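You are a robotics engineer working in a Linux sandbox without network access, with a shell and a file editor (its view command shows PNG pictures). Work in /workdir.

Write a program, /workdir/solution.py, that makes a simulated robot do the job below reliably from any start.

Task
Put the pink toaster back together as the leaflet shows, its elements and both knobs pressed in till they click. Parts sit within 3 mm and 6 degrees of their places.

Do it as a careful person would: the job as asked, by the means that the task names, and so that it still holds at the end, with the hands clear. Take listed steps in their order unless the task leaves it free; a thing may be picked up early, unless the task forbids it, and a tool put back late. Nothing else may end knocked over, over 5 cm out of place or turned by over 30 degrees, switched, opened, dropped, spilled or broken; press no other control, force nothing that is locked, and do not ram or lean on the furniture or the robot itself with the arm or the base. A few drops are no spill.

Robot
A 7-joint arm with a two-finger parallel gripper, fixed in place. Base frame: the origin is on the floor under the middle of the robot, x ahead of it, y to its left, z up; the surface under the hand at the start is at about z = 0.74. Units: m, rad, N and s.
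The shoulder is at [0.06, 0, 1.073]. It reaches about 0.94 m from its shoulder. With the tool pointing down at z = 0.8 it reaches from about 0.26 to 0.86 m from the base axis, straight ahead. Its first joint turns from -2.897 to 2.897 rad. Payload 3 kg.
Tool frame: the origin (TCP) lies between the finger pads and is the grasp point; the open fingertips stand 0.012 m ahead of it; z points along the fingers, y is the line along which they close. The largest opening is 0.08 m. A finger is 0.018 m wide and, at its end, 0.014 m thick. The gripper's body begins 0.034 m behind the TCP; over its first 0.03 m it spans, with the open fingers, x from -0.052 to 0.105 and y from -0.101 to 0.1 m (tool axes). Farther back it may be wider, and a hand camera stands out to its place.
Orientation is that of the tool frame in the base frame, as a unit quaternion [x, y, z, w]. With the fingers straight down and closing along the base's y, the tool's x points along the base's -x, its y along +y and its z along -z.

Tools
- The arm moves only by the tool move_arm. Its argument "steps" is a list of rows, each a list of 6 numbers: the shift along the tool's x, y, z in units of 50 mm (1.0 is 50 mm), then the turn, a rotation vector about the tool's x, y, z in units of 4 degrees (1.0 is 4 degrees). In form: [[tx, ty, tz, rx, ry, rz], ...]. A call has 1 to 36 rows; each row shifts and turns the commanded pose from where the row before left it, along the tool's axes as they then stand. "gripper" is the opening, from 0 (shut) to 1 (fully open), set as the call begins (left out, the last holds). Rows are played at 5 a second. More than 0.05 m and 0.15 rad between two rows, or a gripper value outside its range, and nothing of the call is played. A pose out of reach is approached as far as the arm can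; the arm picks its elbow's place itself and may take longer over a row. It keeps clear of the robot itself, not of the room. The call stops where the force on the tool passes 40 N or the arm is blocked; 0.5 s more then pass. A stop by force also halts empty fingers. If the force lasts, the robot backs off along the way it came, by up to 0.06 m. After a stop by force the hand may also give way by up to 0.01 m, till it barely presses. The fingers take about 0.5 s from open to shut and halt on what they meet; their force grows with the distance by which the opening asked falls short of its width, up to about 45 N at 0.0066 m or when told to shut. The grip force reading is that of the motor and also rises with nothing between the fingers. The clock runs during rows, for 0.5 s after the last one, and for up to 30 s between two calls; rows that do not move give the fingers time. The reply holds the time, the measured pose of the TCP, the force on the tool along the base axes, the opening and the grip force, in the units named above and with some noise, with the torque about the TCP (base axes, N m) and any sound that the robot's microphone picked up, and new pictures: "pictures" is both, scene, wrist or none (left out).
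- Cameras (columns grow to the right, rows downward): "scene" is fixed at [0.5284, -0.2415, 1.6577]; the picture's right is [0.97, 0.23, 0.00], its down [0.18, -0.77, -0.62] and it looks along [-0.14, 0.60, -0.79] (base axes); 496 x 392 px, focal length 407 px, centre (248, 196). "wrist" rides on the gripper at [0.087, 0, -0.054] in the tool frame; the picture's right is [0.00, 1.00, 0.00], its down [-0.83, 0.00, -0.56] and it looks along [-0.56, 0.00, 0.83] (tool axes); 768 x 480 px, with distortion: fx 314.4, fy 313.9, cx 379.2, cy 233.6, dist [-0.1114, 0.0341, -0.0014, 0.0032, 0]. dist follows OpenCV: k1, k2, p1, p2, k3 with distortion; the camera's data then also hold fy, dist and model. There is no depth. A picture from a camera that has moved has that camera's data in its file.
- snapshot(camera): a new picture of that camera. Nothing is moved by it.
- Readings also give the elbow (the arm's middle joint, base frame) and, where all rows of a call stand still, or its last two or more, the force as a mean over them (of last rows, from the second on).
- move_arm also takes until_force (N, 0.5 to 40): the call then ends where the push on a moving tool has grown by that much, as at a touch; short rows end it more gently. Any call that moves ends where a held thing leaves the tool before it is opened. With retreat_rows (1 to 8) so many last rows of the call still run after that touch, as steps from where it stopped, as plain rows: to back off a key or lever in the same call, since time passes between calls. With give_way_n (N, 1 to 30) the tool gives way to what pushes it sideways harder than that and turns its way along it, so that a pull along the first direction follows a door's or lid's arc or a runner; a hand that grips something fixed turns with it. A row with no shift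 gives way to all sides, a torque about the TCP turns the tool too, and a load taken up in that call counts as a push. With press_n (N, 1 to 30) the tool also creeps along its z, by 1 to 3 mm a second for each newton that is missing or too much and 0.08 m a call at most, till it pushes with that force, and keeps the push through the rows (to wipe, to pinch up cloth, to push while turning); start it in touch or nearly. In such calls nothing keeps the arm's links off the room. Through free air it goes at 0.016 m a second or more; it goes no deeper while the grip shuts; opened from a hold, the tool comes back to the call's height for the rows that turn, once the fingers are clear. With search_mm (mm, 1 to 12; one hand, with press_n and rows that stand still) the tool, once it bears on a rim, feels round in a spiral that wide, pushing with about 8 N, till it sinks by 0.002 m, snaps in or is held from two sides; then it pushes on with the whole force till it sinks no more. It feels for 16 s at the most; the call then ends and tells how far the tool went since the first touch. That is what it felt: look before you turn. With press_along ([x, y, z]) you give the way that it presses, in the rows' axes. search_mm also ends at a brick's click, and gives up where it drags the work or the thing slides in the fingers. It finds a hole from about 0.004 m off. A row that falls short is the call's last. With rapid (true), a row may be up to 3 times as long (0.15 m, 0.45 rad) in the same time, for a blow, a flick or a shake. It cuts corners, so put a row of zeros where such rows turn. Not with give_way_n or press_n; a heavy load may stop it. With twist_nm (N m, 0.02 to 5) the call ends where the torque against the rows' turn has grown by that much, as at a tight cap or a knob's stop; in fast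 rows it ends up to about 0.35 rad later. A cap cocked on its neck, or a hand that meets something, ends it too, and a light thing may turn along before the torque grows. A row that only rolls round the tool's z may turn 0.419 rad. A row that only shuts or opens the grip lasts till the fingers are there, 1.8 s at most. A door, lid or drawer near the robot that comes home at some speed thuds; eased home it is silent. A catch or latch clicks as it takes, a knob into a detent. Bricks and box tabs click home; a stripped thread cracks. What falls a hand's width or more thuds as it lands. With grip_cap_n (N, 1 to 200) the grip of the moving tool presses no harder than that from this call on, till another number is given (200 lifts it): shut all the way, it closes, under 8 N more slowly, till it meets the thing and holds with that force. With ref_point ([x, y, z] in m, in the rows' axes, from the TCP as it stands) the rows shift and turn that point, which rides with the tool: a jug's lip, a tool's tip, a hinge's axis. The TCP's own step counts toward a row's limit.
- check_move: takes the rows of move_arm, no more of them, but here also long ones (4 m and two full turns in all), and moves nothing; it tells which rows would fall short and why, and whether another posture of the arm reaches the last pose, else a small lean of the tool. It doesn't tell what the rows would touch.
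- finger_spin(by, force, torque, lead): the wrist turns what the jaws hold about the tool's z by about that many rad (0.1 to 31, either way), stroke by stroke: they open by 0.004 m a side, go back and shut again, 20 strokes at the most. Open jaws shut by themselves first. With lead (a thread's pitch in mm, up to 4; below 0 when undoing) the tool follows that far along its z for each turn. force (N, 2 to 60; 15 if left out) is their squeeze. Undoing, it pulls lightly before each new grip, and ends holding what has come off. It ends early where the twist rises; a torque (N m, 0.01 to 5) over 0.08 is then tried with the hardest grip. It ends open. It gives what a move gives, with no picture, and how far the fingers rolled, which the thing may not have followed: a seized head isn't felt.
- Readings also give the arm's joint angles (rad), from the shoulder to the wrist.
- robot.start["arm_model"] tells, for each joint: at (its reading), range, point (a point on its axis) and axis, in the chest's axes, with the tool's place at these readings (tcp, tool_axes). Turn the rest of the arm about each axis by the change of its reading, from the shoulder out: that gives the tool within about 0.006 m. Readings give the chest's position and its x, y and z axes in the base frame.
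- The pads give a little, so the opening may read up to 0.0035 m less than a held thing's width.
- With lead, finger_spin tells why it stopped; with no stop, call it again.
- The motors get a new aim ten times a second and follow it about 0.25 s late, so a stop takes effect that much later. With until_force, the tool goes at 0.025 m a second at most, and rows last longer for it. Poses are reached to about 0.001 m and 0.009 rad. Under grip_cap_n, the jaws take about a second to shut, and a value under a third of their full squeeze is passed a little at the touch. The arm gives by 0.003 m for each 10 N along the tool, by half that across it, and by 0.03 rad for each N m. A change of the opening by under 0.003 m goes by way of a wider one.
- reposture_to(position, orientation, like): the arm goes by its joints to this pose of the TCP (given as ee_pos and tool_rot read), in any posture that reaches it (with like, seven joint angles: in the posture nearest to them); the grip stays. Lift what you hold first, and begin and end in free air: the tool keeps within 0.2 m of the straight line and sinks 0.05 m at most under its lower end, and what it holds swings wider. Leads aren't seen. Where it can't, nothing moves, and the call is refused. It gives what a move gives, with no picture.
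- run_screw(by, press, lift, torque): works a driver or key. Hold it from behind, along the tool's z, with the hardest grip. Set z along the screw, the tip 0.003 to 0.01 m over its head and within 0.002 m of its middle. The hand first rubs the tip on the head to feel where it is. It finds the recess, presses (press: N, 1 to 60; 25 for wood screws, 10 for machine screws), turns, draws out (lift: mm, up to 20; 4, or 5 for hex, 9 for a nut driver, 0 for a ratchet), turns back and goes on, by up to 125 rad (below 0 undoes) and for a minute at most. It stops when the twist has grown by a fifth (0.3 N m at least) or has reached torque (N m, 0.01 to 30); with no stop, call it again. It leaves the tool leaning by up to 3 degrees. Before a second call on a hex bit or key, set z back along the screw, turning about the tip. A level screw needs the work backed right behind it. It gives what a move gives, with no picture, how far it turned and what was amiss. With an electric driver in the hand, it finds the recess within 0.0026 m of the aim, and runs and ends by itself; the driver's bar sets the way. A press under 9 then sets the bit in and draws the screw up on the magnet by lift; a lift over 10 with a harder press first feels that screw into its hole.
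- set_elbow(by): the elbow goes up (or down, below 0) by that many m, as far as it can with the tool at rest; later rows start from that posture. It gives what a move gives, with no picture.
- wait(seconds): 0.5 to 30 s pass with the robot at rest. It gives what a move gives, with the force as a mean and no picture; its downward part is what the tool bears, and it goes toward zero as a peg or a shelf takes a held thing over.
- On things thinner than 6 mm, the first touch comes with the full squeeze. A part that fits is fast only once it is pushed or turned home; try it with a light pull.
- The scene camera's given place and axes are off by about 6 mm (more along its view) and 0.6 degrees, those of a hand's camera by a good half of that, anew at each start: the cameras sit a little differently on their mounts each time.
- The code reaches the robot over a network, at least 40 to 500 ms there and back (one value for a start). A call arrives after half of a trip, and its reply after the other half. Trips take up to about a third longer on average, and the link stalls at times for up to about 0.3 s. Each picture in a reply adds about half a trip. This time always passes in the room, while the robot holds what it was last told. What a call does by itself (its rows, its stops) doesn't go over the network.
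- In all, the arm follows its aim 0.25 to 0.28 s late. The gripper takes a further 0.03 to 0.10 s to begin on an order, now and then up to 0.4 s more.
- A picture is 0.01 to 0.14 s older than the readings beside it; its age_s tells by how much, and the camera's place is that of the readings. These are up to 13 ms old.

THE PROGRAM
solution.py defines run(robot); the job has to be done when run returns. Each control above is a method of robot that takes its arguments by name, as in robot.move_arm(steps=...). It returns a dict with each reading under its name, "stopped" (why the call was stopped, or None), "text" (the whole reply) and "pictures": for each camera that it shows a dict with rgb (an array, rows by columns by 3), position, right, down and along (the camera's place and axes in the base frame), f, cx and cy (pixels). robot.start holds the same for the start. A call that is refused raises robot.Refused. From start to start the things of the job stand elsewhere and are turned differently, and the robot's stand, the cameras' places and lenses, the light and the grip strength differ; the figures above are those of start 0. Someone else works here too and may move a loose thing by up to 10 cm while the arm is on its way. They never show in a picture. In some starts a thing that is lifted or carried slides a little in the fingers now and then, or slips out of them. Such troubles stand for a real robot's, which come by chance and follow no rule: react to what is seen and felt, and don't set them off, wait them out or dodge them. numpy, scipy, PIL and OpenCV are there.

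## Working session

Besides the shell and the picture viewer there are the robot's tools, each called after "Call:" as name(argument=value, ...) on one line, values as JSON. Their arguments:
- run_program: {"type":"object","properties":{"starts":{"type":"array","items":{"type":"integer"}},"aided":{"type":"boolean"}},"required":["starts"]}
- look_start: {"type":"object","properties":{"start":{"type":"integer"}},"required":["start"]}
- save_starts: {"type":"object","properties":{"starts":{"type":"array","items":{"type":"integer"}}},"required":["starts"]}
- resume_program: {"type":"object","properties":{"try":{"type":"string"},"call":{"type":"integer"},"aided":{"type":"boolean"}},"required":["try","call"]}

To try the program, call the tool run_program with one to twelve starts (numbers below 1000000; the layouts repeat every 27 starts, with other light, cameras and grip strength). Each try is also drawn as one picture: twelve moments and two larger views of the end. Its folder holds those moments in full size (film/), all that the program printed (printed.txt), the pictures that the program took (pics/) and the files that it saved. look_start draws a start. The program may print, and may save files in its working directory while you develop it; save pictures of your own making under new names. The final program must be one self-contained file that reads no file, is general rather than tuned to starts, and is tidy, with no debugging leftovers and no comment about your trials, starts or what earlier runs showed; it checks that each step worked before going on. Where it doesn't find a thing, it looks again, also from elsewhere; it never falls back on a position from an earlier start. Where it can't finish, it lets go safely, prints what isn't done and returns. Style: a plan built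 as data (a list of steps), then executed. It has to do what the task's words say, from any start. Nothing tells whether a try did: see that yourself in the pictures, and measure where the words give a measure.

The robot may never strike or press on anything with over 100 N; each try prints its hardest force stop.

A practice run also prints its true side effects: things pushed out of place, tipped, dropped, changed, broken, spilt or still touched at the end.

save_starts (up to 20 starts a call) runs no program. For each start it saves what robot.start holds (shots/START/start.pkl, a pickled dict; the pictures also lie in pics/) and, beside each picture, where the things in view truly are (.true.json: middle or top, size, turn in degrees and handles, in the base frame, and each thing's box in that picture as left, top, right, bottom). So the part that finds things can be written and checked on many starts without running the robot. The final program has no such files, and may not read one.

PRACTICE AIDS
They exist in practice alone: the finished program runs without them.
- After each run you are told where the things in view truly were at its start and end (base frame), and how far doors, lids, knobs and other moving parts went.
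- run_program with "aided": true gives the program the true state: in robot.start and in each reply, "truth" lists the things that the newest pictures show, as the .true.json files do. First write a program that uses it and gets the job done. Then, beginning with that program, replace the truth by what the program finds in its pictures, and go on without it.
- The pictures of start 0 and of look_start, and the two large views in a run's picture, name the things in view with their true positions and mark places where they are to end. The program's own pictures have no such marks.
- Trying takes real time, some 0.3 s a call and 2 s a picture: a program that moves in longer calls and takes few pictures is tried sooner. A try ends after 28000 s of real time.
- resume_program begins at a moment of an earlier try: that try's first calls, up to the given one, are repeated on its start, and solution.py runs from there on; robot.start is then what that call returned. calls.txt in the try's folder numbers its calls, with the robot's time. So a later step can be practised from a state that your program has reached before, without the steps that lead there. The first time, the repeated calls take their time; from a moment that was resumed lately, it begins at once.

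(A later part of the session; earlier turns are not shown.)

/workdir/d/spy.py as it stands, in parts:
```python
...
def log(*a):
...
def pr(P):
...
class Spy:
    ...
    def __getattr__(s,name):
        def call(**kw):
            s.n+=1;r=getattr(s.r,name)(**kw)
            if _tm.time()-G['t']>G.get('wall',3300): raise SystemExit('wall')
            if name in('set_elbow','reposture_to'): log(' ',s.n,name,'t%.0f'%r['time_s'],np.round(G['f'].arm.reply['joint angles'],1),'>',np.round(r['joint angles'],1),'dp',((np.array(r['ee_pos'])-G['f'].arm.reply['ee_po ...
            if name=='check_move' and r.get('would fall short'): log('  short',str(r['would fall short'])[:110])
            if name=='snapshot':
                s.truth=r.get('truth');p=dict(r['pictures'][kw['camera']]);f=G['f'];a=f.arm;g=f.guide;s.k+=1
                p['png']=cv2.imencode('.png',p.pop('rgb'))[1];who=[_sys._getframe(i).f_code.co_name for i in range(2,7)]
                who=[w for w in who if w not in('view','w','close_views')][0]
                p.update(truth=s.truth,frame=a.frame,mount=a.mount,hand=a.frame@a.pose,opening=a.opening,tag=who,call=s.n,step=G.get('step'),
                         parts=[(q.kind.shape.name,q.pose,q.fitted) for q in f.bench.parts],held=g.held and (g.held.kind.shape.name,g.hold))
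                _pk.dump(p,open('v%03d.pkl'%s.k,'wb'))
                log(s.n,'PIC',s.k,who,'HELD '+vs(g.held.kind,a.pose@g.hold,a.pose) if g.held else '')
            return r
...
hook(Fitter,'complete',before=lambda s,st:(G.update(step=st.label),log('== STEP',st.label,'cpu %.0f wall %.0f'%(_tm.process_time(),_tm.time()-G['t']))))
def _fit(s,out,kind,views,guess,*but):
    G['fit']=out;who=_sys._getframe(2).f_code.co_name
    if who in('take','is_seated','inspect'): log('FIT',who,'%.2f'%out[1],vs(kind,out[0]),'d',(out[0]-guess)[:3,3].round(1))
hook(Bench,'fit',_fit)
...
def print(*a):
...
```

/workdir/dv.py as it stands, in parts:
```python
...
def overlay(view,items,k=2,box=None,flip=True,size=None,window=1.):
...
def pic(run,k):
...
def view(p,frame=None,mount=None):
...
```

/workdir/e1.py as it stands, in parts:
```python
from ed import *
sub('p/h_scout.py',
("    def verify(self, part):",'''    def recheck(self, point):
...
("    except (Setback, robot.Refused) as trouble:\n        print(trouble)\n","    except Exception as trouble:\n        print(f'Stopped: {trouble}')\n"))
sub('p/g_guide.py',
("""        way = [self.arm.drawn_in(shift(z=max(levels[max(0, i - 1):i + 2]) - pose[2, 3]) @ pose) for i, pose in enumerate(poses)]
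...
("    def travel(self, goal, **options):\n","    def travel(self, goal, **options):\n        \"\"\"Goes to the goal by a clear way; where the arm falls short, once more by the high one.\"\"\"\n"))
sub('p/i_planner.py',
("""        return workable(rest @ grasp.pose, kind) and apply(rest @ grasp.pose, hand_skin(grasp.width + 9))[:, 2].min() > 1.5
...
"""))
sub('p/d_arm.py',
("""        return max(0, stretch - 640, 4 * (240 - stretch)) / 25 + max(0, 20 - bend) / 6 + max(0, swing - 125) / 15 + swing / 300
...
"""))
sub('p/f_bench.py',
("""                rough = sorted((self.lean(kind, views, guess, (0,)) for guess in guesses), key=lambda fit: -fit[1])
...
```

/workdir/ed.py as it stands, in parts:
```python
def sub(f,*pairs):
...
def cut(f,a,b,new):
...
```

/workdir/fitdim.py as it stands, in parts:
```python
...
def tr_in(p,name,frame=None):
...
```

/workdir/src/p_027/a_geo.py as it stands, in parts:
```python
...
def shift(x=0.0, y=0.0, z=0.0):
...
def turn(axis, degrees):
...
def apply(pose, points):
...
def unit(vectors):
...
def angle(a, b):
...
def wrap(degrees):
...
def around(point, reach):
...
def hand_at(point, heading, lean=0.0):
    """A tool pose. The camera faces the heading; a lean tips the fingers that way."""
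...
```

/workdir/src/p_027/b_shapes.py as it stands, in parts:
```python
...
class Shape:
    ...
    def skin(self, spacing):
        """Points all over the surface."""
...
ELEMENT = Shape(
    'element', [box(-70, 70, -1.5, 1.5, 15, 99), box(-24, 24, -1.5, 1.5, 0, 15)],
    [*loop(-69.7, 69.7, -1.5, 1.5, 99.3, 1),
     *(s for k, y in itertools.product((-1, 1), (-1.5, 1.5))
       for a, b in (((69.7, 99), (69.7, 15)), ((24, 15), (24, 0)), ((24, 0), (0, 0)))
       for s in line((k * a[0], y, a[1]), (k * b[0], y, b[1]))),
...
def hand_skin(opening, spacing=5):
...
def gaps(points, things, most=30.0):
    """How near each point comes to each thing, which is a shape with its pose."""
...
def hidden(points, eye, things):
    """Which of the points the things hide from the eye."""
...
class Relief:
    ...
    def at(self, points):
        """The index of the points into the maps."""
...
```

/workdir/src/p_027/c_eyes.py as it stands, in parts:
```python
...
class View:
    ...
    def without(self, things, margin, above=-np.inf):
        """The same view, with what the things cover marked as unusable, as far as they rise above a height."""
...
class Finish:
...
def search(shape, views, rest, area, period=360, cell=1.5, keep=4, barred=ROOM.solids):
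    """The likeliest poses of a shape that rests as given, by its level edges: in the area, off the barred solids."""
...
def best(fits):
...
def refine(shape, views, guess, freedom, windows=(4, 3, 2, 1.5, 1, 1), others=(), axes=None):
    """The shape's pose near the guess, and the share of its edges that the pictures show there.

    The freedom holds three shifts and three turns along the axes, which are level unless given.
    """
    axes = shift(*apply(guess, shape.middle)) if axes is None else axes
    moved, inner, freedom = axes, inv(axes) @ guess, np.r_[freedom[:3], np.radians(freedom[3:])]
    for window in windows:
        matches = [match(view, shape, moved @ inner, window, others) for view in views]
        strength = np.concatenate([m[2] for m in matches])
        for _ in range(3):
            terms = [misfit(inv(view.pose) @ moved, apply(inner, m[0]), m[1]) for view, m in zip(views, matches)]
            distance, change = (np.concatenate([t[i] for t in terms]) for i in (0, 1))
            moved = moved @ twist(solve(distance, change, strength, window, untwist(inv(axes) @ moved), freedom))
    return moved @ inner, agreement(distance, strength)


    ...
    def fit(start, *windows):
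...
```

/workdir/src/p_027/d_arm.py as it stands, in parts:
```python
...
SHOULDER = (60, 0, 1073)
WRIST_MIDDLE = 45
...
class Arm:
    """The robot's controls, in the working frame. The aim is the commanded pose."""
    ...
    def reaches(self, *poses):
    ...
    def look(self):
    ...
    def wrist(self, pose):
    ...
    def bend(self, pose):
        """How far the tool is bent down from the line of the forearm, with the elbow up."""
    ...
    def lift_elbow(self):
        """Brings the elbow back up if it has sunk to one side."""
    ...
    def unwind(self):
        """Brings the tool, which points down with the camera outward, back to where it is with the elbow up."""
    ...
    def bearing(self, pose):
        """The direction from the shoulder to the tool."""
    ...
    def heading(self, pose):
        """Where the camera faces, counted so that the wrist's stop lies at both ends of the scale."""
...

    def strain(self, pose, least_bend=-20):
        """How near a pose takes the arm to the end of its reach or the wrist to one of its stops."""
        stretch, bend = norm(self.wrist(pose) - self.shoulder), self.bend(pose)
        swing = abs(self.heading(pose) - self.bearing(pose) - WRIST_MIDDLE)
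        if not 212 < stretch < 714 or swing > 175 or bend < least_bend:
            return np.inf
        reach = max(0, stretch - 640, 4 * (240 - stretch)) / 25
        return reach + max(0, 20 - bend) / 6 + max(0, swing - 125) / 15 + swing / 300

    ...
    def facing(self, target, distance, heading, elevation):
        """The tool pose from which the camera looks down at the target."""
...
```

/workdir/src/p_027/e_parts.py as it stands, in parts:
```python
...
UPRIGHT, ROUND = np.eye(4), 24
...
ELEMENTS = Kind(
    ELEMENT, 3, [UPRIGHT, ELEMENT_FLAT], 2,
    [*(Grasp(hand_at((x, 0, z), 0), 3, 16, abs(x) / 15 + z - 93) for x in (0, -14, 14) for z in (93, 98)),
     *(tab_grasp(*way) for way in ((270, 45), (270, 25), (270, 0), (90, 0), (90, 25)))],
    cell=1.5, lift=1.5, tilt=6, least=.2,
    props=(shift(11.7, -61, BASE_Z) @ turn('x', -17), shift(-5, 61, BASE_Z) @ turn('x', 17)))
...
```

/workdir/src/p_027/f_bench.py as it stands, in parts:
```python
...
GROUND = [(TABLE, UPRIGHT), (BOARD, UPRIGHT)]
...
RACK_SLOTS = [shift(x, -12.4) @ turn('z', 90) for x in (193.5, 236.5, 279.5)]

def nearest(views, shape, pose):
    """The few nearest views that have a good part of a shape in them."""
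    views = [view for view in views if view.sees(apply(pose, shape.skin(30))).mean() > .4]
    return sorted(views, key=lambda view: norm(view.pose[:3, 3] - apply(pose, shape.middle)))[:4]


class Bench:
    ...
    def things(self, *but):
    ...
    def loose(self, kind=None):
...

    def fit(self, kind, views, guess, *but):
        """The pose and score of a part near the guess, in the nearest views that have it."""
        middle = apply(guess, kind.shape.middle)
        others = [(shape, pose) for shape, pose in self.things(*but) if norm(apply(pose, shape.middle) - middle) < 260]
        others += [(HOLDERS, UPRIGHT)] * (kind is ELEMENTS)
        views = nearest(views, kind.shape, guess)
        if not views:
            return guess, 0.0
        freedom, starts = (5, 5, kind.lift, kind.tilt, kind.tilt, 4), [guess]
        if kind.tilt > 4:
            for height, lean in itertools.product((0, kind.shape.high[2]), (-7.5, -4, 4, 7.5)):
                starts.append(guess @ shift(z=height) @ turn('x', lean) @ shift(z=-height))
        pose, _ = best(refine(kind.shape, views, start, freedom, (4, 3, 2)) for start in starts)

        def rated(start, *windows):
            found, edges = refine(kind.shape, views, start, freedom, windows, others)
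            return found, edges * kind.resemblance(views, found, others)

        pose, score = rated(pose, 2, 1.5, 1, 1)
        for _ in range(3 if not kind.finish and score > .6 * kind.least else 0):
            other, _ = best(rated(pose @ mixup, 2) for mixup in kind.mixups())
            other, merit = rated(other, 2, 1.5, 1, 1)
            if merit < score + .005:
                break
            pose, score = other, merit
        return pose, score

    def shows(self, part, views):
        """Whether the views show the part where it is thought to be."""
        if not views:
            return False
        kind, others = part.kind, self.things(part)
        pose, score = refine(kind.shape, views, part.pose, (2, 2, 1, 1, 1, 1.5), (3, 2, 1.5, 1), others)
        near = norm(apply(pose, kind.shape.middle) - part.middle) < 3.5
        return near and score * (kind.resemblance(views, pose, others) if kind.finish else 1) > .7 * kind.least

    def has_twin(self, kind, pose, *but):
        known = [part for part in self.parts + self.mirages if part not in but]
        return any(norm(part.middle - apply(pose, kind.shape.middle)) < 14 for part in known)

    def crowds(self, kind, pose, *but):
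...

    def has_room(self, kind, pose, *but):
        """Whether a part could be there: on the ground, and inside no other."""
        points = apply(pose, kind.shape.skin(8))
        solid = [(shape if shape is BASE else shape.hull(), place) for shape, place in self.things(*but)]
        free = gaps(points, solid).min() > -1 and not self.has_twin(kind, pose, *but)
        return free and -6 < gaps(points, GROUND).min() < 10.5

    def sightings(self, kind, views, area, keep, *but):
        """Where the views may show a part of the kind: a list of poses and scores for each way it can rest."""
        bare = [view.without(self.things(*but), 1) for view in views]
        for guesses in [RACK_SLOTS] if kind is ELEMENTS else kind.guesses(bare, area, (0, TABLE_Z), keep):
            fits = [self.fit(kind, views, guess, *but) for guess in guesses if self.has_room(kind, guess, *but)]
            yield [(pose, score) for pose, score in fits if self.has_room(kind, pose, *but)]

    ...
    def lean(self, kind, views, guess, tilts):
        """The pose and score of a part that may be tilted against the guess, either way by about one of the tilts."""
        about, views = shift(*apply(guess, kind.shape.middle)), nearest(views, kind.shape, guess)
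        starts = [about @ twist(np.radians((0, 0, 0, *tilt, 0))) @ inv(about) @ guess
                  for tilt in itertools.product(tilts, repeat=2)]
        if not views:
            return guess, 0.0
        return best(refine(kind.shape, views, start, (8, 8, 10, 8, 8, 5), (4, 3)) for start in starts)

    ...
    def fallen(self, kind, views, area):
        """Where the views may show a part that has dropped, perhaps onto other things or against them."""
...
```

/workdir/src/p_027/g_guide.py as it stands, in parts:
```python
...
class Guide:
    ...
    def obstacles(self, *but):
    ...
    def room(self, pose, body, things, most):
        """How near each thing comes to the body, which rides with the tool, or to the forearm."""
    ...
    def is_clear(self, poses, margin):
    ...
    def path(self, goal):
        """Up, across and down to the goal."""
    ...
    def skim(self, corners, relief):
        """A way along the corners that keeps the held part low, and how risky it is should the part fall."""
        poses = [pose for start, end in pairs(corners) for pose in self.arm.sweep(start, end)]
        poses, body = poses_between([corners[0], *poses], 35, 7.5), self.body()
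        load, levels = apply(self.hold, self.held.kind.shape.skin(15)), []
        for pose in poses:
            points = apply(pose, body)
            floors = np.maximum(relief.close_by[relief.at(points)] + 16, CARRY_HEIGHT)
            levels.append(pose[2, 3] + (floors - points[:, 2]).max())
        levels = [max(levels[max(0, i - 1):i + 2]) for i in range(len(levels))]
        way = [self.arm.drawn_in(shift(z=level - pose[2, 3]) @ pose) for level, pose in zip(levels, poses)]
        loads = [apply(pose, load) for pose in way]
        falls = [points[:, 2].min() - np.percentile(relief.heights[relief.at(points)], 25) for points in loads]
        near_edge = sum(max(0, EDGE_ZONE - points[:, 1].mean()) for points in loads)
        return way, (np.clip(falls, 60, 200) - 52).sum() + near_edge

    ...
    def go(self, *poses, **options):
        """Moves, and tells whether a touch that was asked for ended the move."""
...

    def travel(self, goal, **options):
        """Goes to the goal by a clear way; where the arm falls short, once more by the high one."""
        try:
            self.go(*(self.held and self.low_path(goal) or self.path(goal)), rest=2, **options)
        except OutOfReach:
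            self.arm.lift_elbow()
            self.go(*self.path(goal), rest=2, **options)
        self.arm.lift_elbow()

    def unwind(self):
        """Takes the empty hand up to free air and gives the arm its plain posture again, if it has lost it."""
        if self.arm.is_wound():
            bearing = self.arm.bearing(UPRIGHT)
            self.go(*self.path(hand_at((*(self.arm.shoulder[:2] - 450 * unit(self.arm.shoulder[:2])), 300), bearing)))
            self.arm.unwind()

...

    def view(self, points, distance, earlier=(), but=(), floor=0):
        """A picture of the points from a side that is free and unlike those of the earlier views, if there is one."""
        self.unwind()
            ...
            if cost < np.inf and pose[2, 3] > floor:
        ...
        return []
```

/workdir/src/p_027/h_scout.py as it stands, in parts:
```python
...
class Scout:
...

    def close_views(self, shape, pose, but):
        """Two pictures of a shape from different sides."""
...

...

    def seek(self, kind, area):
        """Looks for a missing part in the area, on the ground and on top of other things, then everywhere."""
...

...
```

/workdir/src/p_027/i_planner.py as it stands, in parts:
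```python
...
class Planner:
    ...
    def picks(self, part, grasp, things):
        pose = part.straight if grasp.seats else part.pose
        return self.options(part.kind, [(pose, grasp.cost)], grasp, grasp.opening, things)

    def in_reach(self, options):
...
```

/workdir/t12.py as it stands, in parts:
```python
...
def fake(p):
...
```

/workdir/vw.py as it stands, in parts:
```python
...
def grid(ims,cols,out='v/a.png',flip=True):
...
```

```bash
cd /workdir && sed -n 1,270p p/c_eyes.py
```

```text
# ------------------------------------------------------------------ seeing

KNEE = .04  # the slope of log brightness, per pixel, at which an edge counts as half sure


def camera_pose(picture):
    pose = shift(*np.multiply(picture['position'], 1e3))
    axes = np.transpose([picture['right'], picture['down'], picture['along']])
    pose[:3, :3] = Rotation.from_matrix(axes).as_matrix()
    return pose


def sample(image, pixels):
    return cv2.remap(image, pixels.astype(np.float32), None, cv2.INTER_LINEAR)


def grey(image):
    return (image[..., 0] + image[..., 1] + image[..., 2]) / 3


def slopes(image):
    return [cv2.Scharr(image, -1, *order, scale=1 / 32) for order in ((1, 0), (0, 1))]


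class View:
    """A picture, freed of distortion, as log colour, with its camera's pose."""

    def __init__(self, picture, pose):
        self.pose = pose
        height, width = picture['rgb'].shape[:2]
        f, cx, cy = picture['f'], picture['cx'], picture['cy']
        lens = np.array([[f, 0, cx], [0, picture.get('fy', f), cy], [0, 0, 1.]])
        self.lens = np.array([[f, 0, cx + 40], [0, f, cy + 26], [0, 0, 1.]])
        u, v = cv2.initUndistortRectifyMap(lens, np.array(picture.get('dist', [0] * 5), float), None,
                                           self.lens, (width + 80, height + 52), cv2.CV_32FC1)
        flat = cv2.remap(picture['rgb'].astype(np.float32), u, v, cv2.INTER_CUBIC, borderMode=cv2.BORDER_REPLICATE)
        self.image = np.log(cv2.GaussianBlur(flat, (0, 0), .6).clip(0) + 20)
        self.grain = np.sqrt(cv2.cornerMinEigenVal(grey(self.image), 7).clip(0))
        self.usable = ((u > 2) & (u < width - 3) & (v > 2) & (v < height - 3)).astype(np.float32)

    @lru_cache(maxsize=8)
    def slopes(self):
        return slopes(self.image)

    def project(self, points):
        local = apply(inv(self.pose), points) @ self.lens.T
        return local[..., :2] / np.maximum(local[..., 2:], 1)

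    def sees(self, points):
        ahead = apply(inv(self.pose), points)[:, 2] > 15
        return ahead & (sample(self.usable, self.project(points)[None].clip(-9, 9999))[0] > .9)

    def without(self, things, margin, above=-np.inf):
        """The same view, with what the things cover marked as unusable, as far as they rise above a height."""
        view = copy.copy(self)
        view.usable = self.usable.copy()
        for shape, pose in things:
            for solid in shape.solids:
                corners = apply(pose, corners_of(solid))
                if corners[:, 2].max() > above and apply(inv(self.pose), corners)[:, 2].min() > 1:
                    hull = cv2.convexHull(self.project(corners).clip(-9999, 9999).astype(np.int32))
                    cv2.fillConvexPoly(view.usable, hull, 0)
                    cv2.polylines(view.usable, [hull], True, 0, 2 * margin)
        return view

    def from_above(self, image, corner, cell, size):
        """An image of this view laid on the level plane through the corner, and how much each cell of it tells."""
        to_camera = inv(self.pose)[:3]
        warp = self.lens @ np.c_[to_camera[:, :2] * cell, to_camera @ (*corner, 1)]
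        flags = cv2.INTER_LINEAR | cv2.WARP_INVERSE_MAP
        columns, rows = np.arange(size[0], dtype=np.float32), np.arange(size[1], dtype=np.float32)[:, None]
        (a, b, c), (x, y, z) = warp[2].tolist(), (self.pose[:3, 3] - corner).tolist()
        ahead = a * columns + b * rows + c > 15
        steep = z ** 2 / (z ** 2 + (columns * cell - x) ** 2 + (rows * cell - y) ** 2)
        return (cv2.warpPerspective(image, warp, size, flags=flags, borderMode=cv2.BORDER_REPLICATE),
                cv2.warpPerspective(self.usable, warp, size, flags=flags) * ahead * steep ** 2)


def edge_planes(views, corner, cell, size):
    """The edges that the views agree on in a level plane, as complex directions, with and without sign."""
    signed, unsigned = np.zeros((2, *size[::-1]), np.complex64)
    seen = np.full(size[::-1], .3 if len(views) > 1 else .01, np.float32)
    for view in views:
        image, weight = view.from_above(view.image, corner, cell, size)
        x, y, width, height = cv2.boundingRect((weight > .04).astype(np.uint8))
        if width > 2 and height > 2:
            part = np.s_[y:y + height, x:x + width]
            across, down = slopes(image[part])
            slope = grey(across) + 1j * grey(down)
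            double = grey(across ** 2 - down ** 2) + 2j * grey(across * down)
            signed[part] += slope * (weight[part] * abs(slope) / (abs(slope) ** 2 + KNEE ** 2))
            unsigned[part] += double * (weight[part] / (abs(double) + KNEE ** 2))
            seen[part] += weight[part]
    return signed / seen, unsigned / seen


@dataclass
class Finish:
    """How a surface looks: log red over green, log green over blue, and the least grain."""
    red: float
    yellow: float
    grain: float = 1e-6

    def likeness(self, colour, grain):
        off = np.hypot(colour[..., 0] - colour[..., 1] - self.red, colour[..., 1] - colour[..., 2] - self.yellow)
        return (2.2 - off / .2).clip(0, 1) * (grain / self.grain).clip(0, 1) ** 2

    def share(self, views, points, others):
        """How many of the points look like it, where the views show them."""
        votes = []
        for view in views:
            seen = view.sees(points) & ~hidden(points, view.pose[:3, 3], others)
            if seen.any():
                pixels = view.project(points[seen])[None]
                votes.extend(self.likeness(sample(view.image, pixels), sample(view.grain, pixels))[0])
        return np.mean(votes) if votes else 0.0

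    def spots(self, views, area, height, width, keep):
        """Where in the area, at about that height, there are patches of it that are about so wide."""
        corner, cell = np.array((*area[0::2], height)), 2
        size = tuple(int(n) + 1 for n in (area[1::2] - corner[:2]) / cell)
        planes = [view.from_above(self.likeness(view.image, view.grain), corner, cell, size) for view in views]
        votes = sum(image * weight for image, weight in planes) / (.3 + sum(weight for _, weight in planes))
        votes = cv2.GaussianBlur(votes, (0, 0), width / cell / 3) - cv2.GaussianBlur(votes, (0, 0), width / cell)
        return [point for point, _ in peaks(votes, corner, cell, keep, width, ROOM.solids)]


def outlines(shape, views, gains, area, chains=32):
    """Poses of a flat shape, at any tilt, in which it covers the most of a map of gains for each view."""
    random, points = np.random.default_rng(0), shape.skin(16)
    points = points[points[:, 1] > 0] * (1, 0, 1) - shape.middle
    points[:, 0::2] *= .9

    def rate(middles, turns):
        axes, total = turns.as_matrix(), 0
        spread = middles[:, None] + points @ axes.transpose(0, 2, 1)
        for view, gain in zip(views, gains):
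            rays = middles - view.pose[:3, 3]
            sizes = abs((rays * axes[:, :, 1]).sum(1)) / norm(rays, axis=1) ** 2
            total = total + sizes * sample(gain, view.project(spread).clip(-9, 9999)).mean(1)
        return total - (TABLE_Z - 3 - spread[..., 2].min(1)).clip(0) / 5e3

    middles = random.uniform((*area[0::2], TABLE_Z), (*area[1::2], 130), (20000, 3))
    turns = Rotation.from_quat(random.normal(size=(len(middles), 4)))
    chosen = np.argsort(-rate(middles, turns))[:chains]
    for stride in np.geomspace(16, .8, 30):
        steps = random.normal(size=(chains, 40, 6)) * stride * (np.arange(40) > 0)[:, None]
        chosen, steps = np.repeat(chosen, 40), steps.reshape(-1, 6)
        middles, turns = middles[chosen] + steps[:, :3], Rotation.from_rotvec(steps[:, 3:] / 45) * turns[chosen]
        scores = rate(middles, turns)
        chosen = 40 * np.arange(chains) + scores.reshape(chains, 40).argmax(1)
    ranked = chosen[np.argsort(-scores[chosen])]
    return [twist((*middles[i], *turns[i].as_rotvec())) @ shift(*-shape.middle) for i in ranked]


def peaks(scores, corner, cell, keep, apart, barred):
    """The highest points of a map that lie off the barred solids, each with its cell."""
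    scores = scores.copy()
    xs, ys = (corner[i] + cell * np.arange(scores.shape[1 - i]) for i in (0, 1))
    for x0, x1, y0, y1, *_ in barred:
        scores[np.ix_((y0 < ys) & (ys < y1), (x0 < xs) & (xs < x1))] = -np.inf
    for _ in range(keep):
        row, column = np.unravel_index(scores.argmax(), scores.shape)
        yield (xs[column], ys[row]), (row, column)
        cv2.circle(scores, (int(column), int(row)), round(apart / cell), -np.inf, -1)


def search(shape, views, rest, area, period=360, cell=1.5, keep=4, barred=ROOM.solids):
    """The likeliest poses of a shape that rests as given, by its level edges: in the area, off the barred solids."""
    edges = shape.all_edges
    points, along = apply(rest, edges[:, :3]), edges[:, 3:6] @ rest[:3, :3].T
    side = np.cross(along, (0, 0, 1))
    points += edges[:, 6:7] * side
    covered = [shape.hides(apply(inv(rest), points + s * side), apply(inv(rest), (0, 0, 1e5))) for s in (-.6, .6)]
    used = (np.abs(along[:, 2]) < .3) & ~covered[0] & ~covered[1]
    points, along, polarity = points[used], along[used], edges[used, 7]
    middle = (points[:, :2].min(0) + points[:, :2].max(0)) / 2
    place, left = (points[:, :2] - middle) @ (1, 1j), along[:, :2] @ (1j, -1)
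    radius = np.abs(place).max()
    low, high = np.array(area[0::2], float), np.array(area[1::2], float)
    corner = low - radius
    size = tuple(fft.next_fast_len(int(n) + 2) for n in (high - low + 2 * radius) / cell)
    levels, layers = np.round(points[:, 2] / (3 * cell)), []
    for level in np.unique(levels):
        if np.mean(levels == level) > .08:
            planes = edge_planes(views, (*corner, points[levels == level, 2].mean()), cell, size)
            for order, chosen in ((1, polarity != 0), (2, polarity == 0)):
                if (chosen & (levels == level)).any():
                    layers.append((fft.fft2(planes[order - 1]), order, chosen & (levels == level)))
    best, best_yaw = np.full(size[::-1], -np.inf, np.float32), np.zeros(size[::-1])
    for yaw in np.arange(0, period, np.degrees(1.5 * cell / radius)):
        spin, total = np.exp(1j * np.radians(yaw)), 0
        for spectrum, order, chosen in layers:
            at = place[chosen] * spin / cell
            pattern = np.zeros(size[::-1], np.complex64)
            np.add.at(pattern, (np.rint(at.imag).astype(int), np.rint(at.real).astype(int)),
                      (left[chosen] * spin) ** order * (polarity[chosen] if order == 1 else 1))
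            total = total + spectrum * fft.fft2(pattern).conj()
        score = cv2.GaussianBlur(np.ascontiguousarray(fft.ifft2(total).real), (0, 0), .6)
        best_yaw[score > best] = yaw
        best = np.maximum(best, score)
    first, last = int(radius / cell), ((high - corner) / cell).astype(int) + 1
    best, best_yaw = (plane[first:last[1], first:last[0]] for plane in (best, best_yaw))
    return [shift(*point) @ turn('z', best_yaw[at]) @ shift(*-middle) @ rest
            for point, at in peaks(best, corner + first * cell, cell, keep, 5 * cell, barred)]


def match(view, shape, pose, window, others=()):
    """Pairs the shape's visible edge samples with edges of the picture.

    Gives the samples' points, the picture's edges as planes through the lens, and their strengths.
    """
    edges = shape.all_edges if window > 2.5 else shape.edges
    eye = apply(inv(pose), view.pose[:3, 3])
    own = edges[:, :3] + edges[:, 6:7] * unit(np.cross(edges[:, 3:6], eye - edges[:, :3]))
    points = apply(pose, own)
    seen = view.sees(points) & ~shape.hides(own, eye)
    seen &= norm(np.cross(edges[:, 3:6], unit(eye - own)), axis=1) > .25
    if shape.plain:
        side = .8 * unit(np.cross(edges[:, 3:6], eye - own))
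        seen &= ~(shape.backs(own + side, eye) & shape.backs(own - side, eye))
    seen[seen] = ~hidden(points[seen], view.pose[:3, 3], others)
    if not seen.any():
        return np.zeros((0, 3)), np.zeros((0, 3)), np.zeros(0)
    edges, own, points = edges[seen], own[seen], points[seen]
    pixels = view.project(points)
    along = unit(view.project(points + edges[:, 3:6] @ pose[:3, :3].T) - pixels)
    left = np.c_[along[:, 1], -along[:, 0]]
    steps = np.arange(-round(4 * window) - 2, round(4 * window) + 3) / 2
    across, down = (sample(s, pixels[:, None] + steps[:, None] * left[:, None]) for s in view.slopes())
    normal = across * left[:, 0, None, None] + down * left[:, 1, None, None]
    power = grey(normal ** 2)
    slope = np.where(edges[:, 7:], (edges[:, 7:] * grey(normal)).clip(0), power ** .5)
    strength = slope ** 2 / (slope ** 2 + KNEE ** 2) * (power / (grey(across ** 2 + down ** 2) + 1e-9)) ** 2
    peak = (slope[:, 1:-1] >= slope[:, :-2]) & (slope[:, 1:-1] > slope[:, 2:])
    merit = peak * strength[:, 1:-1] * np.exp(-.5 * (steps[1:-1] / window) ** 2)
    rows, k = np.arange(len(own)), merit.argmax(1) + 1
    before, top, after = (slope[rows, k + i] for i in (-1, 0, 1))
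    offset = steps[k] + (.25 * (after - before) / (2 * top - before - after + 1e-9)).clip(-.5, .5)
    planes = np.c_[left, -(left * pixels).sum(1) - offset] @ view.lens
    return own, planes, strength[rows, k] * peak[rows, k - 1]


def misfit(pose, points, planes):
    """Pixel distances of the matches with the shape so posed before the camera, and how
    they change with a twist of the shape and with one of the camera."""
    local = apply(pose, points)
    distance = (planes * local).sum(1) / local[:, 2]
    pull = (planes - distance[:, None] * (0, 0, 1)) / local[:, 2:]
    own = pull @ pose[:3, :3]
    return distance, np.c_[own, np.cross(points, own)], -np.c_[pull, np.cross(local, pull)]


def solve(distance, change, strength, window, offset, freedom):
    """One robust least-squares step; the freedom is how far each unknown may stray."""
    weighted = change.T * strength / (1 + (distance / (.6 * window)) ** 2) / (4 * window ** 2)
    stiffness = 1 / np.square(freedom)
    return -np.linalg.solve(weighted @ change + np.diag(stiffness), weighted @ distance + stiffness * offset)


def agreement(distance, strength):
    return float((strength * np.exp(-.5 * (distance / .8) ** 2)).sum() / (len(distance) + 10))


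def best(fits):
    return max(fits, key=lambda fit: fit[1])
```

```bash
cd /workdir && sed -n 60,90p dv.py; cat t12.py | head -30; cat > t46.py <<'E'
from t12 import *
ims=[]
for ks,nx in (((60,61),62),((71,72),73)):
    P=[pic(529,k) for k in ks];e=[q for n,q,f in pic(529,nx)['parts'] if n=='element' and not f][0]
    for p in P: ims.append(overlay(view(p),[(ELEMENT,e)],k=2,size=(320,260)))
grid(ims,2,flip=False)
E
python3 t46.py
```

```text
from fitdim import *
import types
def fake(p):
    arm=Arm.__new__(Arm);arm.frame=p['frame'];arm.shoulder=apply(inv(arm.frame),SHOULDER);arm.aim=inv(arm.frame)@p['hand'];arm.reaches=lambda *a:True
    arm.lens=inv(p['hand'])@camera_pose(p)
    b=Bench();K={k.shape.name:k for k in KINDS};b.parts=[Part(K[n],P,f) for n,P,f in p['parts']];g=Guide(arm,b);return arm,b,g,Planner(g)
if __name__=='__main__':
  for s in (29,47):
    P=[p for p in pics(s) if p['step']=='middle element'];arm,b,g,pl=fake(P[0])
    print([pr(e.pose) for e in b.loose(ELEMENTS)])
    V=[view(p) for p in P[:2]];e=min(b.loose(ELEMENTS),key=lambda p:norm(p.middle));t=time.time();Q,q=b.fit(ELEMENTS,V,e.pose,e);print(pr(Q),q,time.time()-t,[pr(v.pose) for v in V]);e.pose=Q
    th=g.obstacles(e)
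    for H in (Q@ELEMENTS.grasps[0].pose,PLAN[5].seat@turn('z',180)@ELEMENTS.grasps[0].pose):
        print([(t[0].name,round(r,1)) for t,r in zip(th,g.room(H,hand_skin(20),th,12)) if r<12],arm.strain(H))
```

View /workdir/v/a.png

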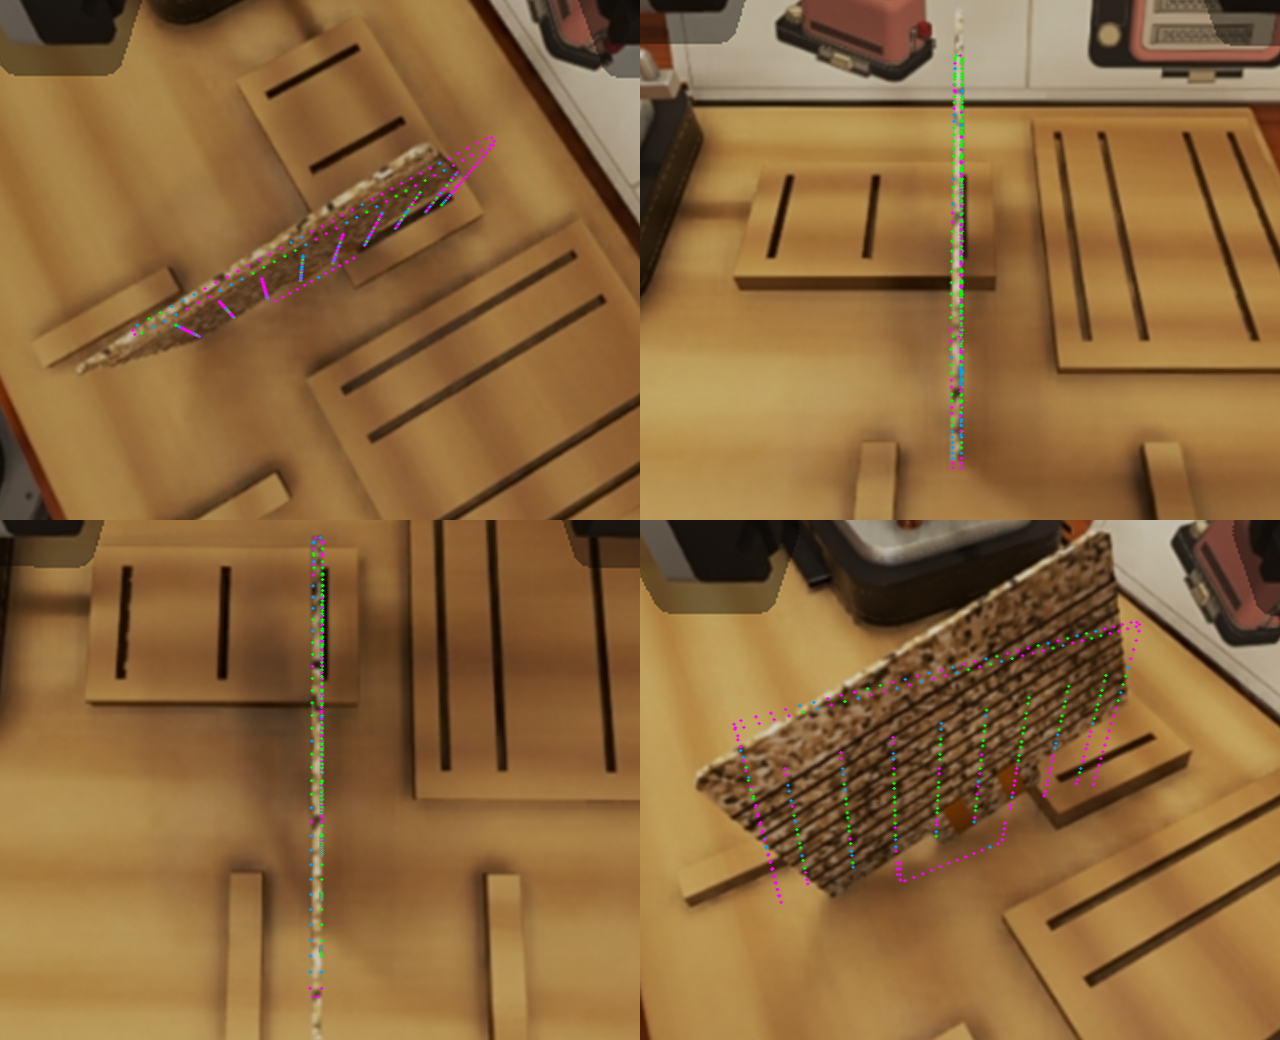

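```bash
cd /workdir && grep -n -A10 '^def hand_at' p/*.py; cat > t47.py <<'E'
from t12 import *
import re
rows=[]
for d in sorted(glob.glob('runs/02[5-7]_start*')):
    if not os.path.exists(d+'/log.txt'): continue
    T=open(d+'/log.txt').read();m=re.search(r'BASE \[([^\]]*)\]\[([^\]]*)\]',T)
    if not m: continue
    F=shift(*map(float,m[1].split()))@turn('z',float(m[2].split()[0]));a=Arm.__new__(Arm);a.shoulder=apply(inv(F),SHOULDER)
    for m in re.finditer(r'travel<(\w+) \[([^\]]*)\] h(\S+) l(\S+) e.*q\[([^\]]*)\]',T[m.end():]):
        P=hand_at(list(map(float,m[2].split())),float(m[3]),float(m[4]));q=np.array(m[5].split(),float)
        sw=a.heading(P)-a.bearing(P)-45;reach=a.wrist(P)-a.shoulder
        side=np.degrees(np.arcsin(P[:3,2]@unit(np.cross((0,0,1),reach))))
        rows.append((sw,side,a.bend(P),*np.degrees(q[[0,2,4,6]]),float(m[4]),m[1]=='view',int(d[-3:])))
R=np.array(rows);act=-(R[:,6]+45);print(len(R))
for name,pred in (('plain',R[:,0]),('roll',R[:,0]+np.degrees(np.arctan2(R[:,1],np.maximum(R[:,2],20)))),('roll.7',R[:,0]+.7*np.degrees(np.arctan2(R[:,1],np.maximum(R[:,2],20))))):
    k=abs(R[:,4])<20;e=(act-pred)[k];print(name,e.mean().round(1),e.std().round(1),np.percentile(abs(e),[50,90,99]).round())
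pred=R[:,0]+np.degrees(np.arctan2(R[:,1],np.maximum(R[:,2],20)))
k=np.argsort(-abs(pred))[:22];print(np.c_[R[k],act[k],pred[k]].round().astype(int))
E
OMP_NUM_THREADS=1 python3 t47.py
```

```text
p/a_geo.py:76:def hand_at(point, heading, lean=0.0):
p/a_geo.py-77-    """A tool pose. The camera faces the heading; a lean tips the fingers that way."""
p/a_geo.py-78-    return shift(*point) @ turn('z', heading) @ turn('y', 180 - lean)
1743
plain -3.8 16.4 [ 8. 30. 46.]
roll -0.1 5.3 [ 3.  9. 15.]
roll.7 -1.2 6.4 [ 4. 10. 18.]
[[-153  -23   26  155  -63    6  120   27    0  530 -165 -194]
 [-170  -19   45  149  -57   17  120   26    0  533 -165 -192]
 [-152  -23   29  -17  109   11  115   27    0  503 -160 -191]
 [-151  -23   28  160  -69    6  120   27    0  530 -165 -191]
 [-152  -23   30  166  -69    6  120   27    0  530 -165 -190]
 [-152  -23   30  166  -69    6  120   27    0  530 -165 -189]
 [-128  -36   23  126  -63    0  103   36    0  528 -148 -185]
 [-141  -33   36  115  -52  -11  120   36    0  535 -165 -184]
 [-162  -22   55   86  -40   11  120   27    0  528 -165 -184]
 [-168  -20   75   74  -52   11  115   27    0  539 -160 -183]
 [-168  -20   75   74  -46   11  120   27    0  512 -165 -183]
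 [-168  -20   74   74  -52   11  115   27    0  519 -160 -183]
 [-138  -26   27  143  -52   -6  115   27    0  498 -160 -182]
 [-165  -21   67  132  -57   11  115   27    0  498 -160 -182]
 [ 163   12   35   57   40  -34 -201  -24    0  514  156  182]
 [-162  -21   61  143  -69   11  115   27    0  533 -160 -182]
 [-162  -21   61  143  -69   11  109   27    0  503 -154 -182]
 [-166  -21   75  115  -46    6  120   27    0  514 -165 -182]
 [-131  -36   31  143  -52  -11  109   36    0  538 -154 -180]
 [-158  -23   66  126  -57   17  109   27    0  513 -154 -177]
 [-127  -36   31  126  -40  -17  109   36    0  527 -154 -176]
 [-143  -33   57  109  -69    6  103   36    0  528 -148 -173]]
```

```bash
cd /workdir && (V=1 OMP_NUM_THREADS=1 python3 t17.py $(seq 0 13) > o1.txt 2>&1 & V=1 OMP_NUM_THREADS=1 python3 t17.py $(seq 14 26) > o2.txt 2>&1; wait); cat o1.txt o2.txt > o_before.txt; grep -o -E '^[0-9]+ |(lever knob|dial) \[[^|]*' o_before.txt | paste -sd' ' | sed -E 's/ ([0-9]+)  lever/\n\1 lever/g' | cut -c1-200
```

```text
0  dial [ -58 -187   19] h162 l-25>[-140 -175   19] h165 l-25  lever knob [-249  -20   19] h210 l-54>[162  -2 105] h165 l36 c3,0  dial [-136 -172   18] h210 l27>[-116  -22   48] h0 l27 c3,6 1  dial [-
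2 lever knob [-122 -194   18] h233 l27>[161  -1 103] h165 l27 c3,0  dial [ 156 -128   18] h179 l27>[-116  -22   48] h0 l27 c5,7 3  dial [  12 -176   19] h181 l-25>[-240    5   19] h300 l-25  lever kno
4 lever knob [-152 -143   18] h30 l27>[161  -1 103] h165 l27 c4,0  dial [ -82 -196   18] h221 l27>[-116  -22   48] h0 l27 c3,6
5 lever knob [ -68 -194   18] h42 l27>[161  -1 103] h165 l27 c4,0  dial [-177 -165   20] h57 l36>[-116  -25   50] h30 l36 c2,4
6 lever knob [-173 -195   18] h220 l27>[161  -1 103] h165 l27 c3,0  dial [-169 -105   18] h60 l27>[-116  -22   48] h0 l27 c3,7 7  dial [ -41 -193   19] h170 l-25>[-260   15   19] h210 l-25  lever knob
8 lever knob [ 184 -172   18] h210 l27>[161   0 103] h180 l27 c3,0  dial [-157 -175   20] h65 l36>[-116  -25   50] h30 l36 c2,4
9 lever knob [-220  -20   18] h90 l27>[161  -1 103] h165 l27 c4,0  dial [-170 -104   18] h60 l27>[-115  -23   48] h15 l27 c3,9
10 lever knob [ 164 -171   18] h225 l27>[161  -1 103] h165 l27 c3,0  dial [ -90 -201   18] h229 l27>[-116  -22   48] h0 l27 c3,6 11  dial [ 105 -192   19] h168 l-25>[ 180 -175   19] h135 l-25  lever k
12 lever knob [-236   -1   18] h225 l27>[161  -1 103] h165 l27 c3,0  dial [-147 -177   20] h44 l36>[-116  -25   50] h30 l36 c3,3 13  dial [ -19 -201   19] h169 l-25>[-260   25   19] h270 l-25  lever k
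14 lever knob [-136 -172   18] h210 l27>[161  -1 103] h165 l27 c3,0  dial [-232 -210   20] h47 l36>[-116  -25   50] h30 l36 c2,3 15  dial [   4 -190   19] h172 l-25>[-140 -175   19] h180 l-25  lever k
16 lever knob [-136 -172   18] h210 l27>[161  -1 103] h165 l27 c3,0  dial [-177  -78   18] h43 l27>[-116  -22   48] h0 l27 c4,7
17 lever knob [ -63 -189   18] h17 l27>[161  -1 103] h165 l27 c5,0  dial [-219 -180   18] h274 l27>[-116  -22   48] h0 l27 c3,6
18 lever knob [-138 -204   18] h223 l27>[161  -1 103] h165 l27 c3,0  dial [-170 -105   18] h60 l27>[-116  -22   48] h0 l27 c3,7 19  dial [ -46 -178   19] h167 l-25>[-140 -175   19] h180 l-25  lever kn
20 lever knob [ 157 -131   18] h189 l27>[161  -1 103] h165 l27 c3,0  dial [-171 -121   18] h289 l27>[-116  -22   48] h0 l27 c3,6
21 lever knob [-133 -189   18] h200 l27>[161  -1 103] h165 l27 c3,0  dial [-171 -105   18] h45 l27>[-115  -23   48] h15 l27 c3,8
22 lever knob [-116 -190   18] h290 l27>[161   0 103] h180 l27 c3,0  dial [-189 -159   18] h318 l27>[-116  -22   48] h0 l27 c4,7
23 lever knob [ 184 -171   18] h225 l27>[161   0 103] h180 l27 c3,0  dial [-137 -124   20] h69 l36>[-116  -25   50] h30 l36 c4,4
24 lever knob [-149 -134   18] h59 l27>[161   0 103] h180 l27 c3,0  dial [ 137 -150   20] h46 l36>[-116  -25   50] h30 l36 c7,4
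25 lever knob [ -63 -200   18] h226 l27>[161  -1 103] h165 l27 c3,0  dial [-130 -182   20] h55 l36>[-116  -25   50] h30 l36 c3,4
26 lever knob [-260   20   18] h90 l27>[161  -1 103] h165 l27 c3,0  dial [-169 -105   18] h60 l27>[-116  -22   48] h0 l27 c3,7
```

```bash
cd /workdir && python3 - <<'E'
from ed import *
# no views
sub('p/c_eyes.py',("""    axes = shift(*apply(guess, shape.middle)) if axes is None else axes
""","""    if not views:
        return guess, 0.0
    axes = shift(*apply(guess, shape.middle)) if axes is None else axes
"""))
sub('p/f_bench.py',
("""        if not views:
            return False
        kind, others = part.kind""","""        kind, others = part.kind"""),
("""        if not views:
            return guess, 0.0
        freedom""","""        freedom"""),
("""        if not views:
            return guess, 0.0
        return best(refine""","""        return best(refine"""),
("""    def fit(self, kind, views, guess, *but):""","""    def fit(self, kind, views, guess):"""),
("""        others = [(shape, pose) for shape, pose in self.things(*but) if norm""","""        others = [(shape, pose) for shape, pose in self.things() if norm"""),
("""    def has_twin(self, kind, pose, *but):
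        known = [part for part in self.parts + self.mirages if part not in but]
        return any(norm(part.middle - apply(pose, kind.shape.middle)) < 14 for part in known)
""","""    def has_twin(self, kind, pose):
        return any(norm(part.middle - apply(pose, kind.shape.middle)) < 14 for part in self.parts + self.mirages)
"""),
("def has_room(self, kind, pose, *but):","def has_room(self, kind, pose):"),
("place) for shape, place in self.things(*but)]\n        free = gaps(points, solid).min() > -1 and not self.has_twin(kind, pose, *but)","place) for shape, place in self.things()]\n        free = gaps(points, solid).min() > -1 and not self.has_twin(kind, pose)"),
("def sightings(self, kind, views, area, keep, *but):","def sightings(self, kind, views, area, keep):"),
("view.without(self.things(*but), 1) for view","view.without(self.things(), 1) for view"),
("fits = [self.fit(kind, views, guess, *but) for guess in guesses if self.has_room(kind, guess, *but)]","fits = [self.fit(kind, views, guess) for guess in guesses if self.has_room(kind, guess)]"),
("if self.has_room(kind, pose, *but)]","if self.has_room(kind, pose)]"),
("""def nearest(views, shape, pose):""","""def is_astray(kind, pose):
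    \"\"\"Whether a part is an element that does not stand in its rack.\"\"\"
    return kind is ELEMENTS and all(norm((pose - slot)[:3, 3]) > 6 or abs(pose[2, 0]) > .06 for slot in RACK_SLOTS)


def nearest(views, shape, pose):"""),
)
s=open('p/f_bench.py').read()
s+='''
    def measure(self, part, views):
        """The pose and score of a part that the views show about where it is thought to be."""
        kind, area, rest = part.kind, around(part.middle, 35), copy.copy(self)
        rest.parts = [other for other in self.parts if other is not part]
        fits = [rest.fit(kind, views, part.pose)]
        if fits[0][1] < kind.least + .12 or kind is ELEMENTS:
            fits += sum(rest.sightings(kind, views, area, 1), [])
        if is_astray(kind, best(fits)[0]):
            fits += rest.fallen(kind, views, area)
        sunk = [gaps(apply(pose, kind.shape.skin(4)), GROUND).min() < -5 for pose, _ in fits]
        pose, score = best((pose, score / (1 + under)) for (pose, score), under in zip(fits, sunk))
        return pose, 0 if rest.has_twin(kind, pose) else score
'''
open('p/f_bench.py','w').write(s)
cut('p/h_scout.py','    def close_views(','    def seek(','''    def close_views(self, shape, pose, but, face=(0, 0, 0)):
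        """Two pictures of a shape from different sides."""
        views = []
        for _ in range(2):
            views += self.guide.view(apply(pose, shape.skin(30)), 150 + .55 * norm(shape.size), views, but, face=face)
        return views

    def inspect(self, part):
        """Measures a loose part from close by; it is struck off the bench if it is not there."""
        kind, views = part.kind, self.close_views(part.kind.shape, part.pose, [part])
        pose, score = self.bench.measure(part, views)
        if score > kind.least and is_astray(kind, pose):
            part.pose = pose
            pose, score = self.bench.measure(part, views + self.close_views(kind.shape, pose, [part], pose[:3, 1]))
        if score > kind.least:
            part.pose = pose
        else:
            self.bench.parts.remove(part)
        return score > kind.least

''')
cut('p/g_guide.py','    def view(self',None,'''    def view(self, points, distance, earlier=(), but=(), floor=0, face=(0, 0, 0)):
        """A picture of the points from a side that is free and unlike those of the earlier views, if there is one.

        A face, given by its normal, is not to be seen edge-on.
        """
        self.unwind()
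        target, heading, options = points.mean(0), self.arm.heading(self.arm.aim), []
        for side, elevation, far in itertools.product(range(0, 360, 30), (105, 80, 65, 50, 35), (1, 1.35, 1.8)):
            pose = self.arm.facing(target, min(far * distance, 400), side, elevation)
            cost = self.arm.strain(pose) + abs(wrap(side - heading)) / 120 + abs(75 - elevation) / 20 + 4 * (far - 1)
            if cost < np.inf and pose[2, 3] > floor:
                eye = (pose @ self.arm.lens)[:3, 3]
                alike = sum(max(0, 1 - angle(eye - target, view.pose[:3, 3] - target) / 35) for view in earlier)
                unseen = hidden(points, eye, self.bench.things(*but)).mean() - min(.5, abs(unit(eye - target) @ face))
                options.append((cost + 10 * unseen + 6 * alike, pose))
        for _ in range(2):
            clear = (pose for _, pose in sorted(options, key=lambda option: option[0])
                     if self.room(pose, hand_skin(80, 10), self.obstacles(), 21).min() > 20)
            for pose in itertools.islice(clear, 8):
                if self.reaches(pose):
                    self.travel(pose, opening=80)
                    return [self.arm.look()]
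            if not options or not self.ease():
                break
        return []
''')
sub('p/g_guide.py',
("""        except OutOfReach:
            self.arm.lift_elbow()
""","""        except OutOfReach:
            self.ease()
            self.arm.lift_elbow()
"""),
("""    def travel(self, goal, **options):""","""    def ease(self):
        \"\"\"Frees a cornered arm, if it can: the hand rises, points down and turns away from the wrist's stops.\"\"\"
        start, swing = self.arm.aim, self.arm.swing(self.arm.aim)
        for most, rise in itertools.product((45, 20), (30, 70, 120)):
            goal = hand_at(start[:3, 3] + (0, 0, rise), self.arm.heading(start) - np.clip(swing, -most, most))
            if self.is_clear([start, goal], 2) and self.arm.reaches(goal):
                self.go(goal, step=15, rest=1)
                return True
        return False

    def travel(self, goal, **options):"""),
("""            self.go(*self.path(hand_at((*(self.arm.shoulder[:2] - 450 * unit(self.arm.shoulder[:2])), 300), bearing)))
""","""            self.travel(hand_at((*(self.arm.shoulder[:2] - 450 * unit(self.arm.shoulder[:2])), 300), bearing))
"""),
("""        falls = [points[:, 2].min() - np.percentile(relief.heights[relief.at(points)], 25) for points in loads]
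""","""        landings = [np.percentile(relief.heights[relief.at(points)], 25) for points in loads]
        rolls = self.held.kind.symmetry == ROUND
        falls = [points[:, 2].min() - (0 if rolls else landing) for points, landing in zip(loads, landings)]
"""))
sub('p/d_arm.py',
("""    def strain(self, pose, least_bend=-20):""","""    def swing(self, pose):
        \"\"\"How far the heading is from the middle of the wrist's range.\"\"\"
        return self.heading(pose) - self.bearing(pose) - WRIST_MIDDLE

    def overturn(self, pose):
        \"\"\"How far the elbow has to swing aside, roughly, to keep the last joint off its stop.\"\"\"
        aside = pose[:3, 2] @ unit(np.cross((0, 0, 1), self.wrist(pose) - self.shoulder))
        roll = np.degrees(np.arctan2(np.degrees(np.arcsin(aside)), max(20, self.bend(pose))))
        return max(0, abs(self.swing(pose) + roll) - 155)

    def strain(self, pose, least_bend=-20):"""),
("""        stretch, bend = norm(self.wrist(pose) - self.shoulder), self.bend(pose)
        swing = abs(self.heading(pose) - self.bearing(pose) - WRIST_MIDDLE)
""","""        stretch, bend, swing = norm(self.wrist(pose) - self.shoulder), self.bend(pose), abs(self.swing(pose))
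"""))
sub('p/i_planner.py',
("""        return self.options(part.kind, [(pose, grasp.cost)], grasp, grasp.opening, things)
""","""        options = self.options(part.kind, [(pose, grasp.cost)], grasp, grasp.opening, things)
        options = [(cost + self.arm.overturn(hand) / 10, hand) for cost, hand in options]
        return sorted(options, key=lambda option: option[0])
"""))
sub('d/spy.py',("def _fit(s,out,kind,views,guess,*but):","def _fit(s,out,kind,views,guess):"),("if who in('take','is_seated','inspect'):","if who in('take','is_seated','measure'):"),
("if w not in('view','w','close_views')","if w not in('view','w','close_views','confirms')"))
E
grep -n "overview\|TOASTER_FRONT" p/*.py; awk 'length>120{print FILENAME": "FNR}' p/*.py
cat > t48.py <<'E'
from t12 import *
for s,ks,nx in ((529,(60,61),60),(529,(68,69),68),(529,(71,72),71),(529,(79,80),79)):
    P=[pic(s,k) for k in ks];arm,b,g,pl=fake(P[0]);e=b.loose(ELEMENTS)[0];t=time.time()
    Q,q=b.measure(e,[view(p) for p in P]);T=min(((c-apply(Q,ELEMENT.middle),y,tl) for c,y,tl,z in tr_in(P[1],'element')),key=lambda a:norm(a[0]))
    print(s,ks,'%.2f'%q,pr(Q),T[0].round(1),'y%.0f t%s'%T[1:],'%.1fs'%(time.time()-t))
E
OMP_NUM_THREADS=1 python3 t48.py
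```

```text
p/h_scout.py:7:TOASTER_FRONT = np.array([(-112, -30, 56), (-60, -75, 60), (23, -110, 30), (110, -75, 60), (160, -10, 112)], float)
p/j_fitter.py:282:        views = self.guide.view(TOASTER_FRONT, 300, floor=220)
529 (60, 61) 0.41 [278.1 -47.2  11.5] rv[ 89.8 -18.6   0. ] [ 0.6 -2.9 -0.4] y90 t19 13.3s
529 (68, 69) 0.35 [276.1 -66.2   6.2] rv[ 89.9 -16.4   0.1] [ 0.4 -0.5  0.3] y90 t15 12.0s
529 (71, 72) 0.55 [276.2 -67.6   6.2] rv[ 90.5 -15.1   0. ] [ 0.2 -0.2  0. ] y90 t15 9.7s
529 (79, 80) 0.44 [277.8 -79.9  -1.9] rv[-90.5   1.1  -0.1] [ 0.8 -0.6  1.4] y90 t0 13.2s
```

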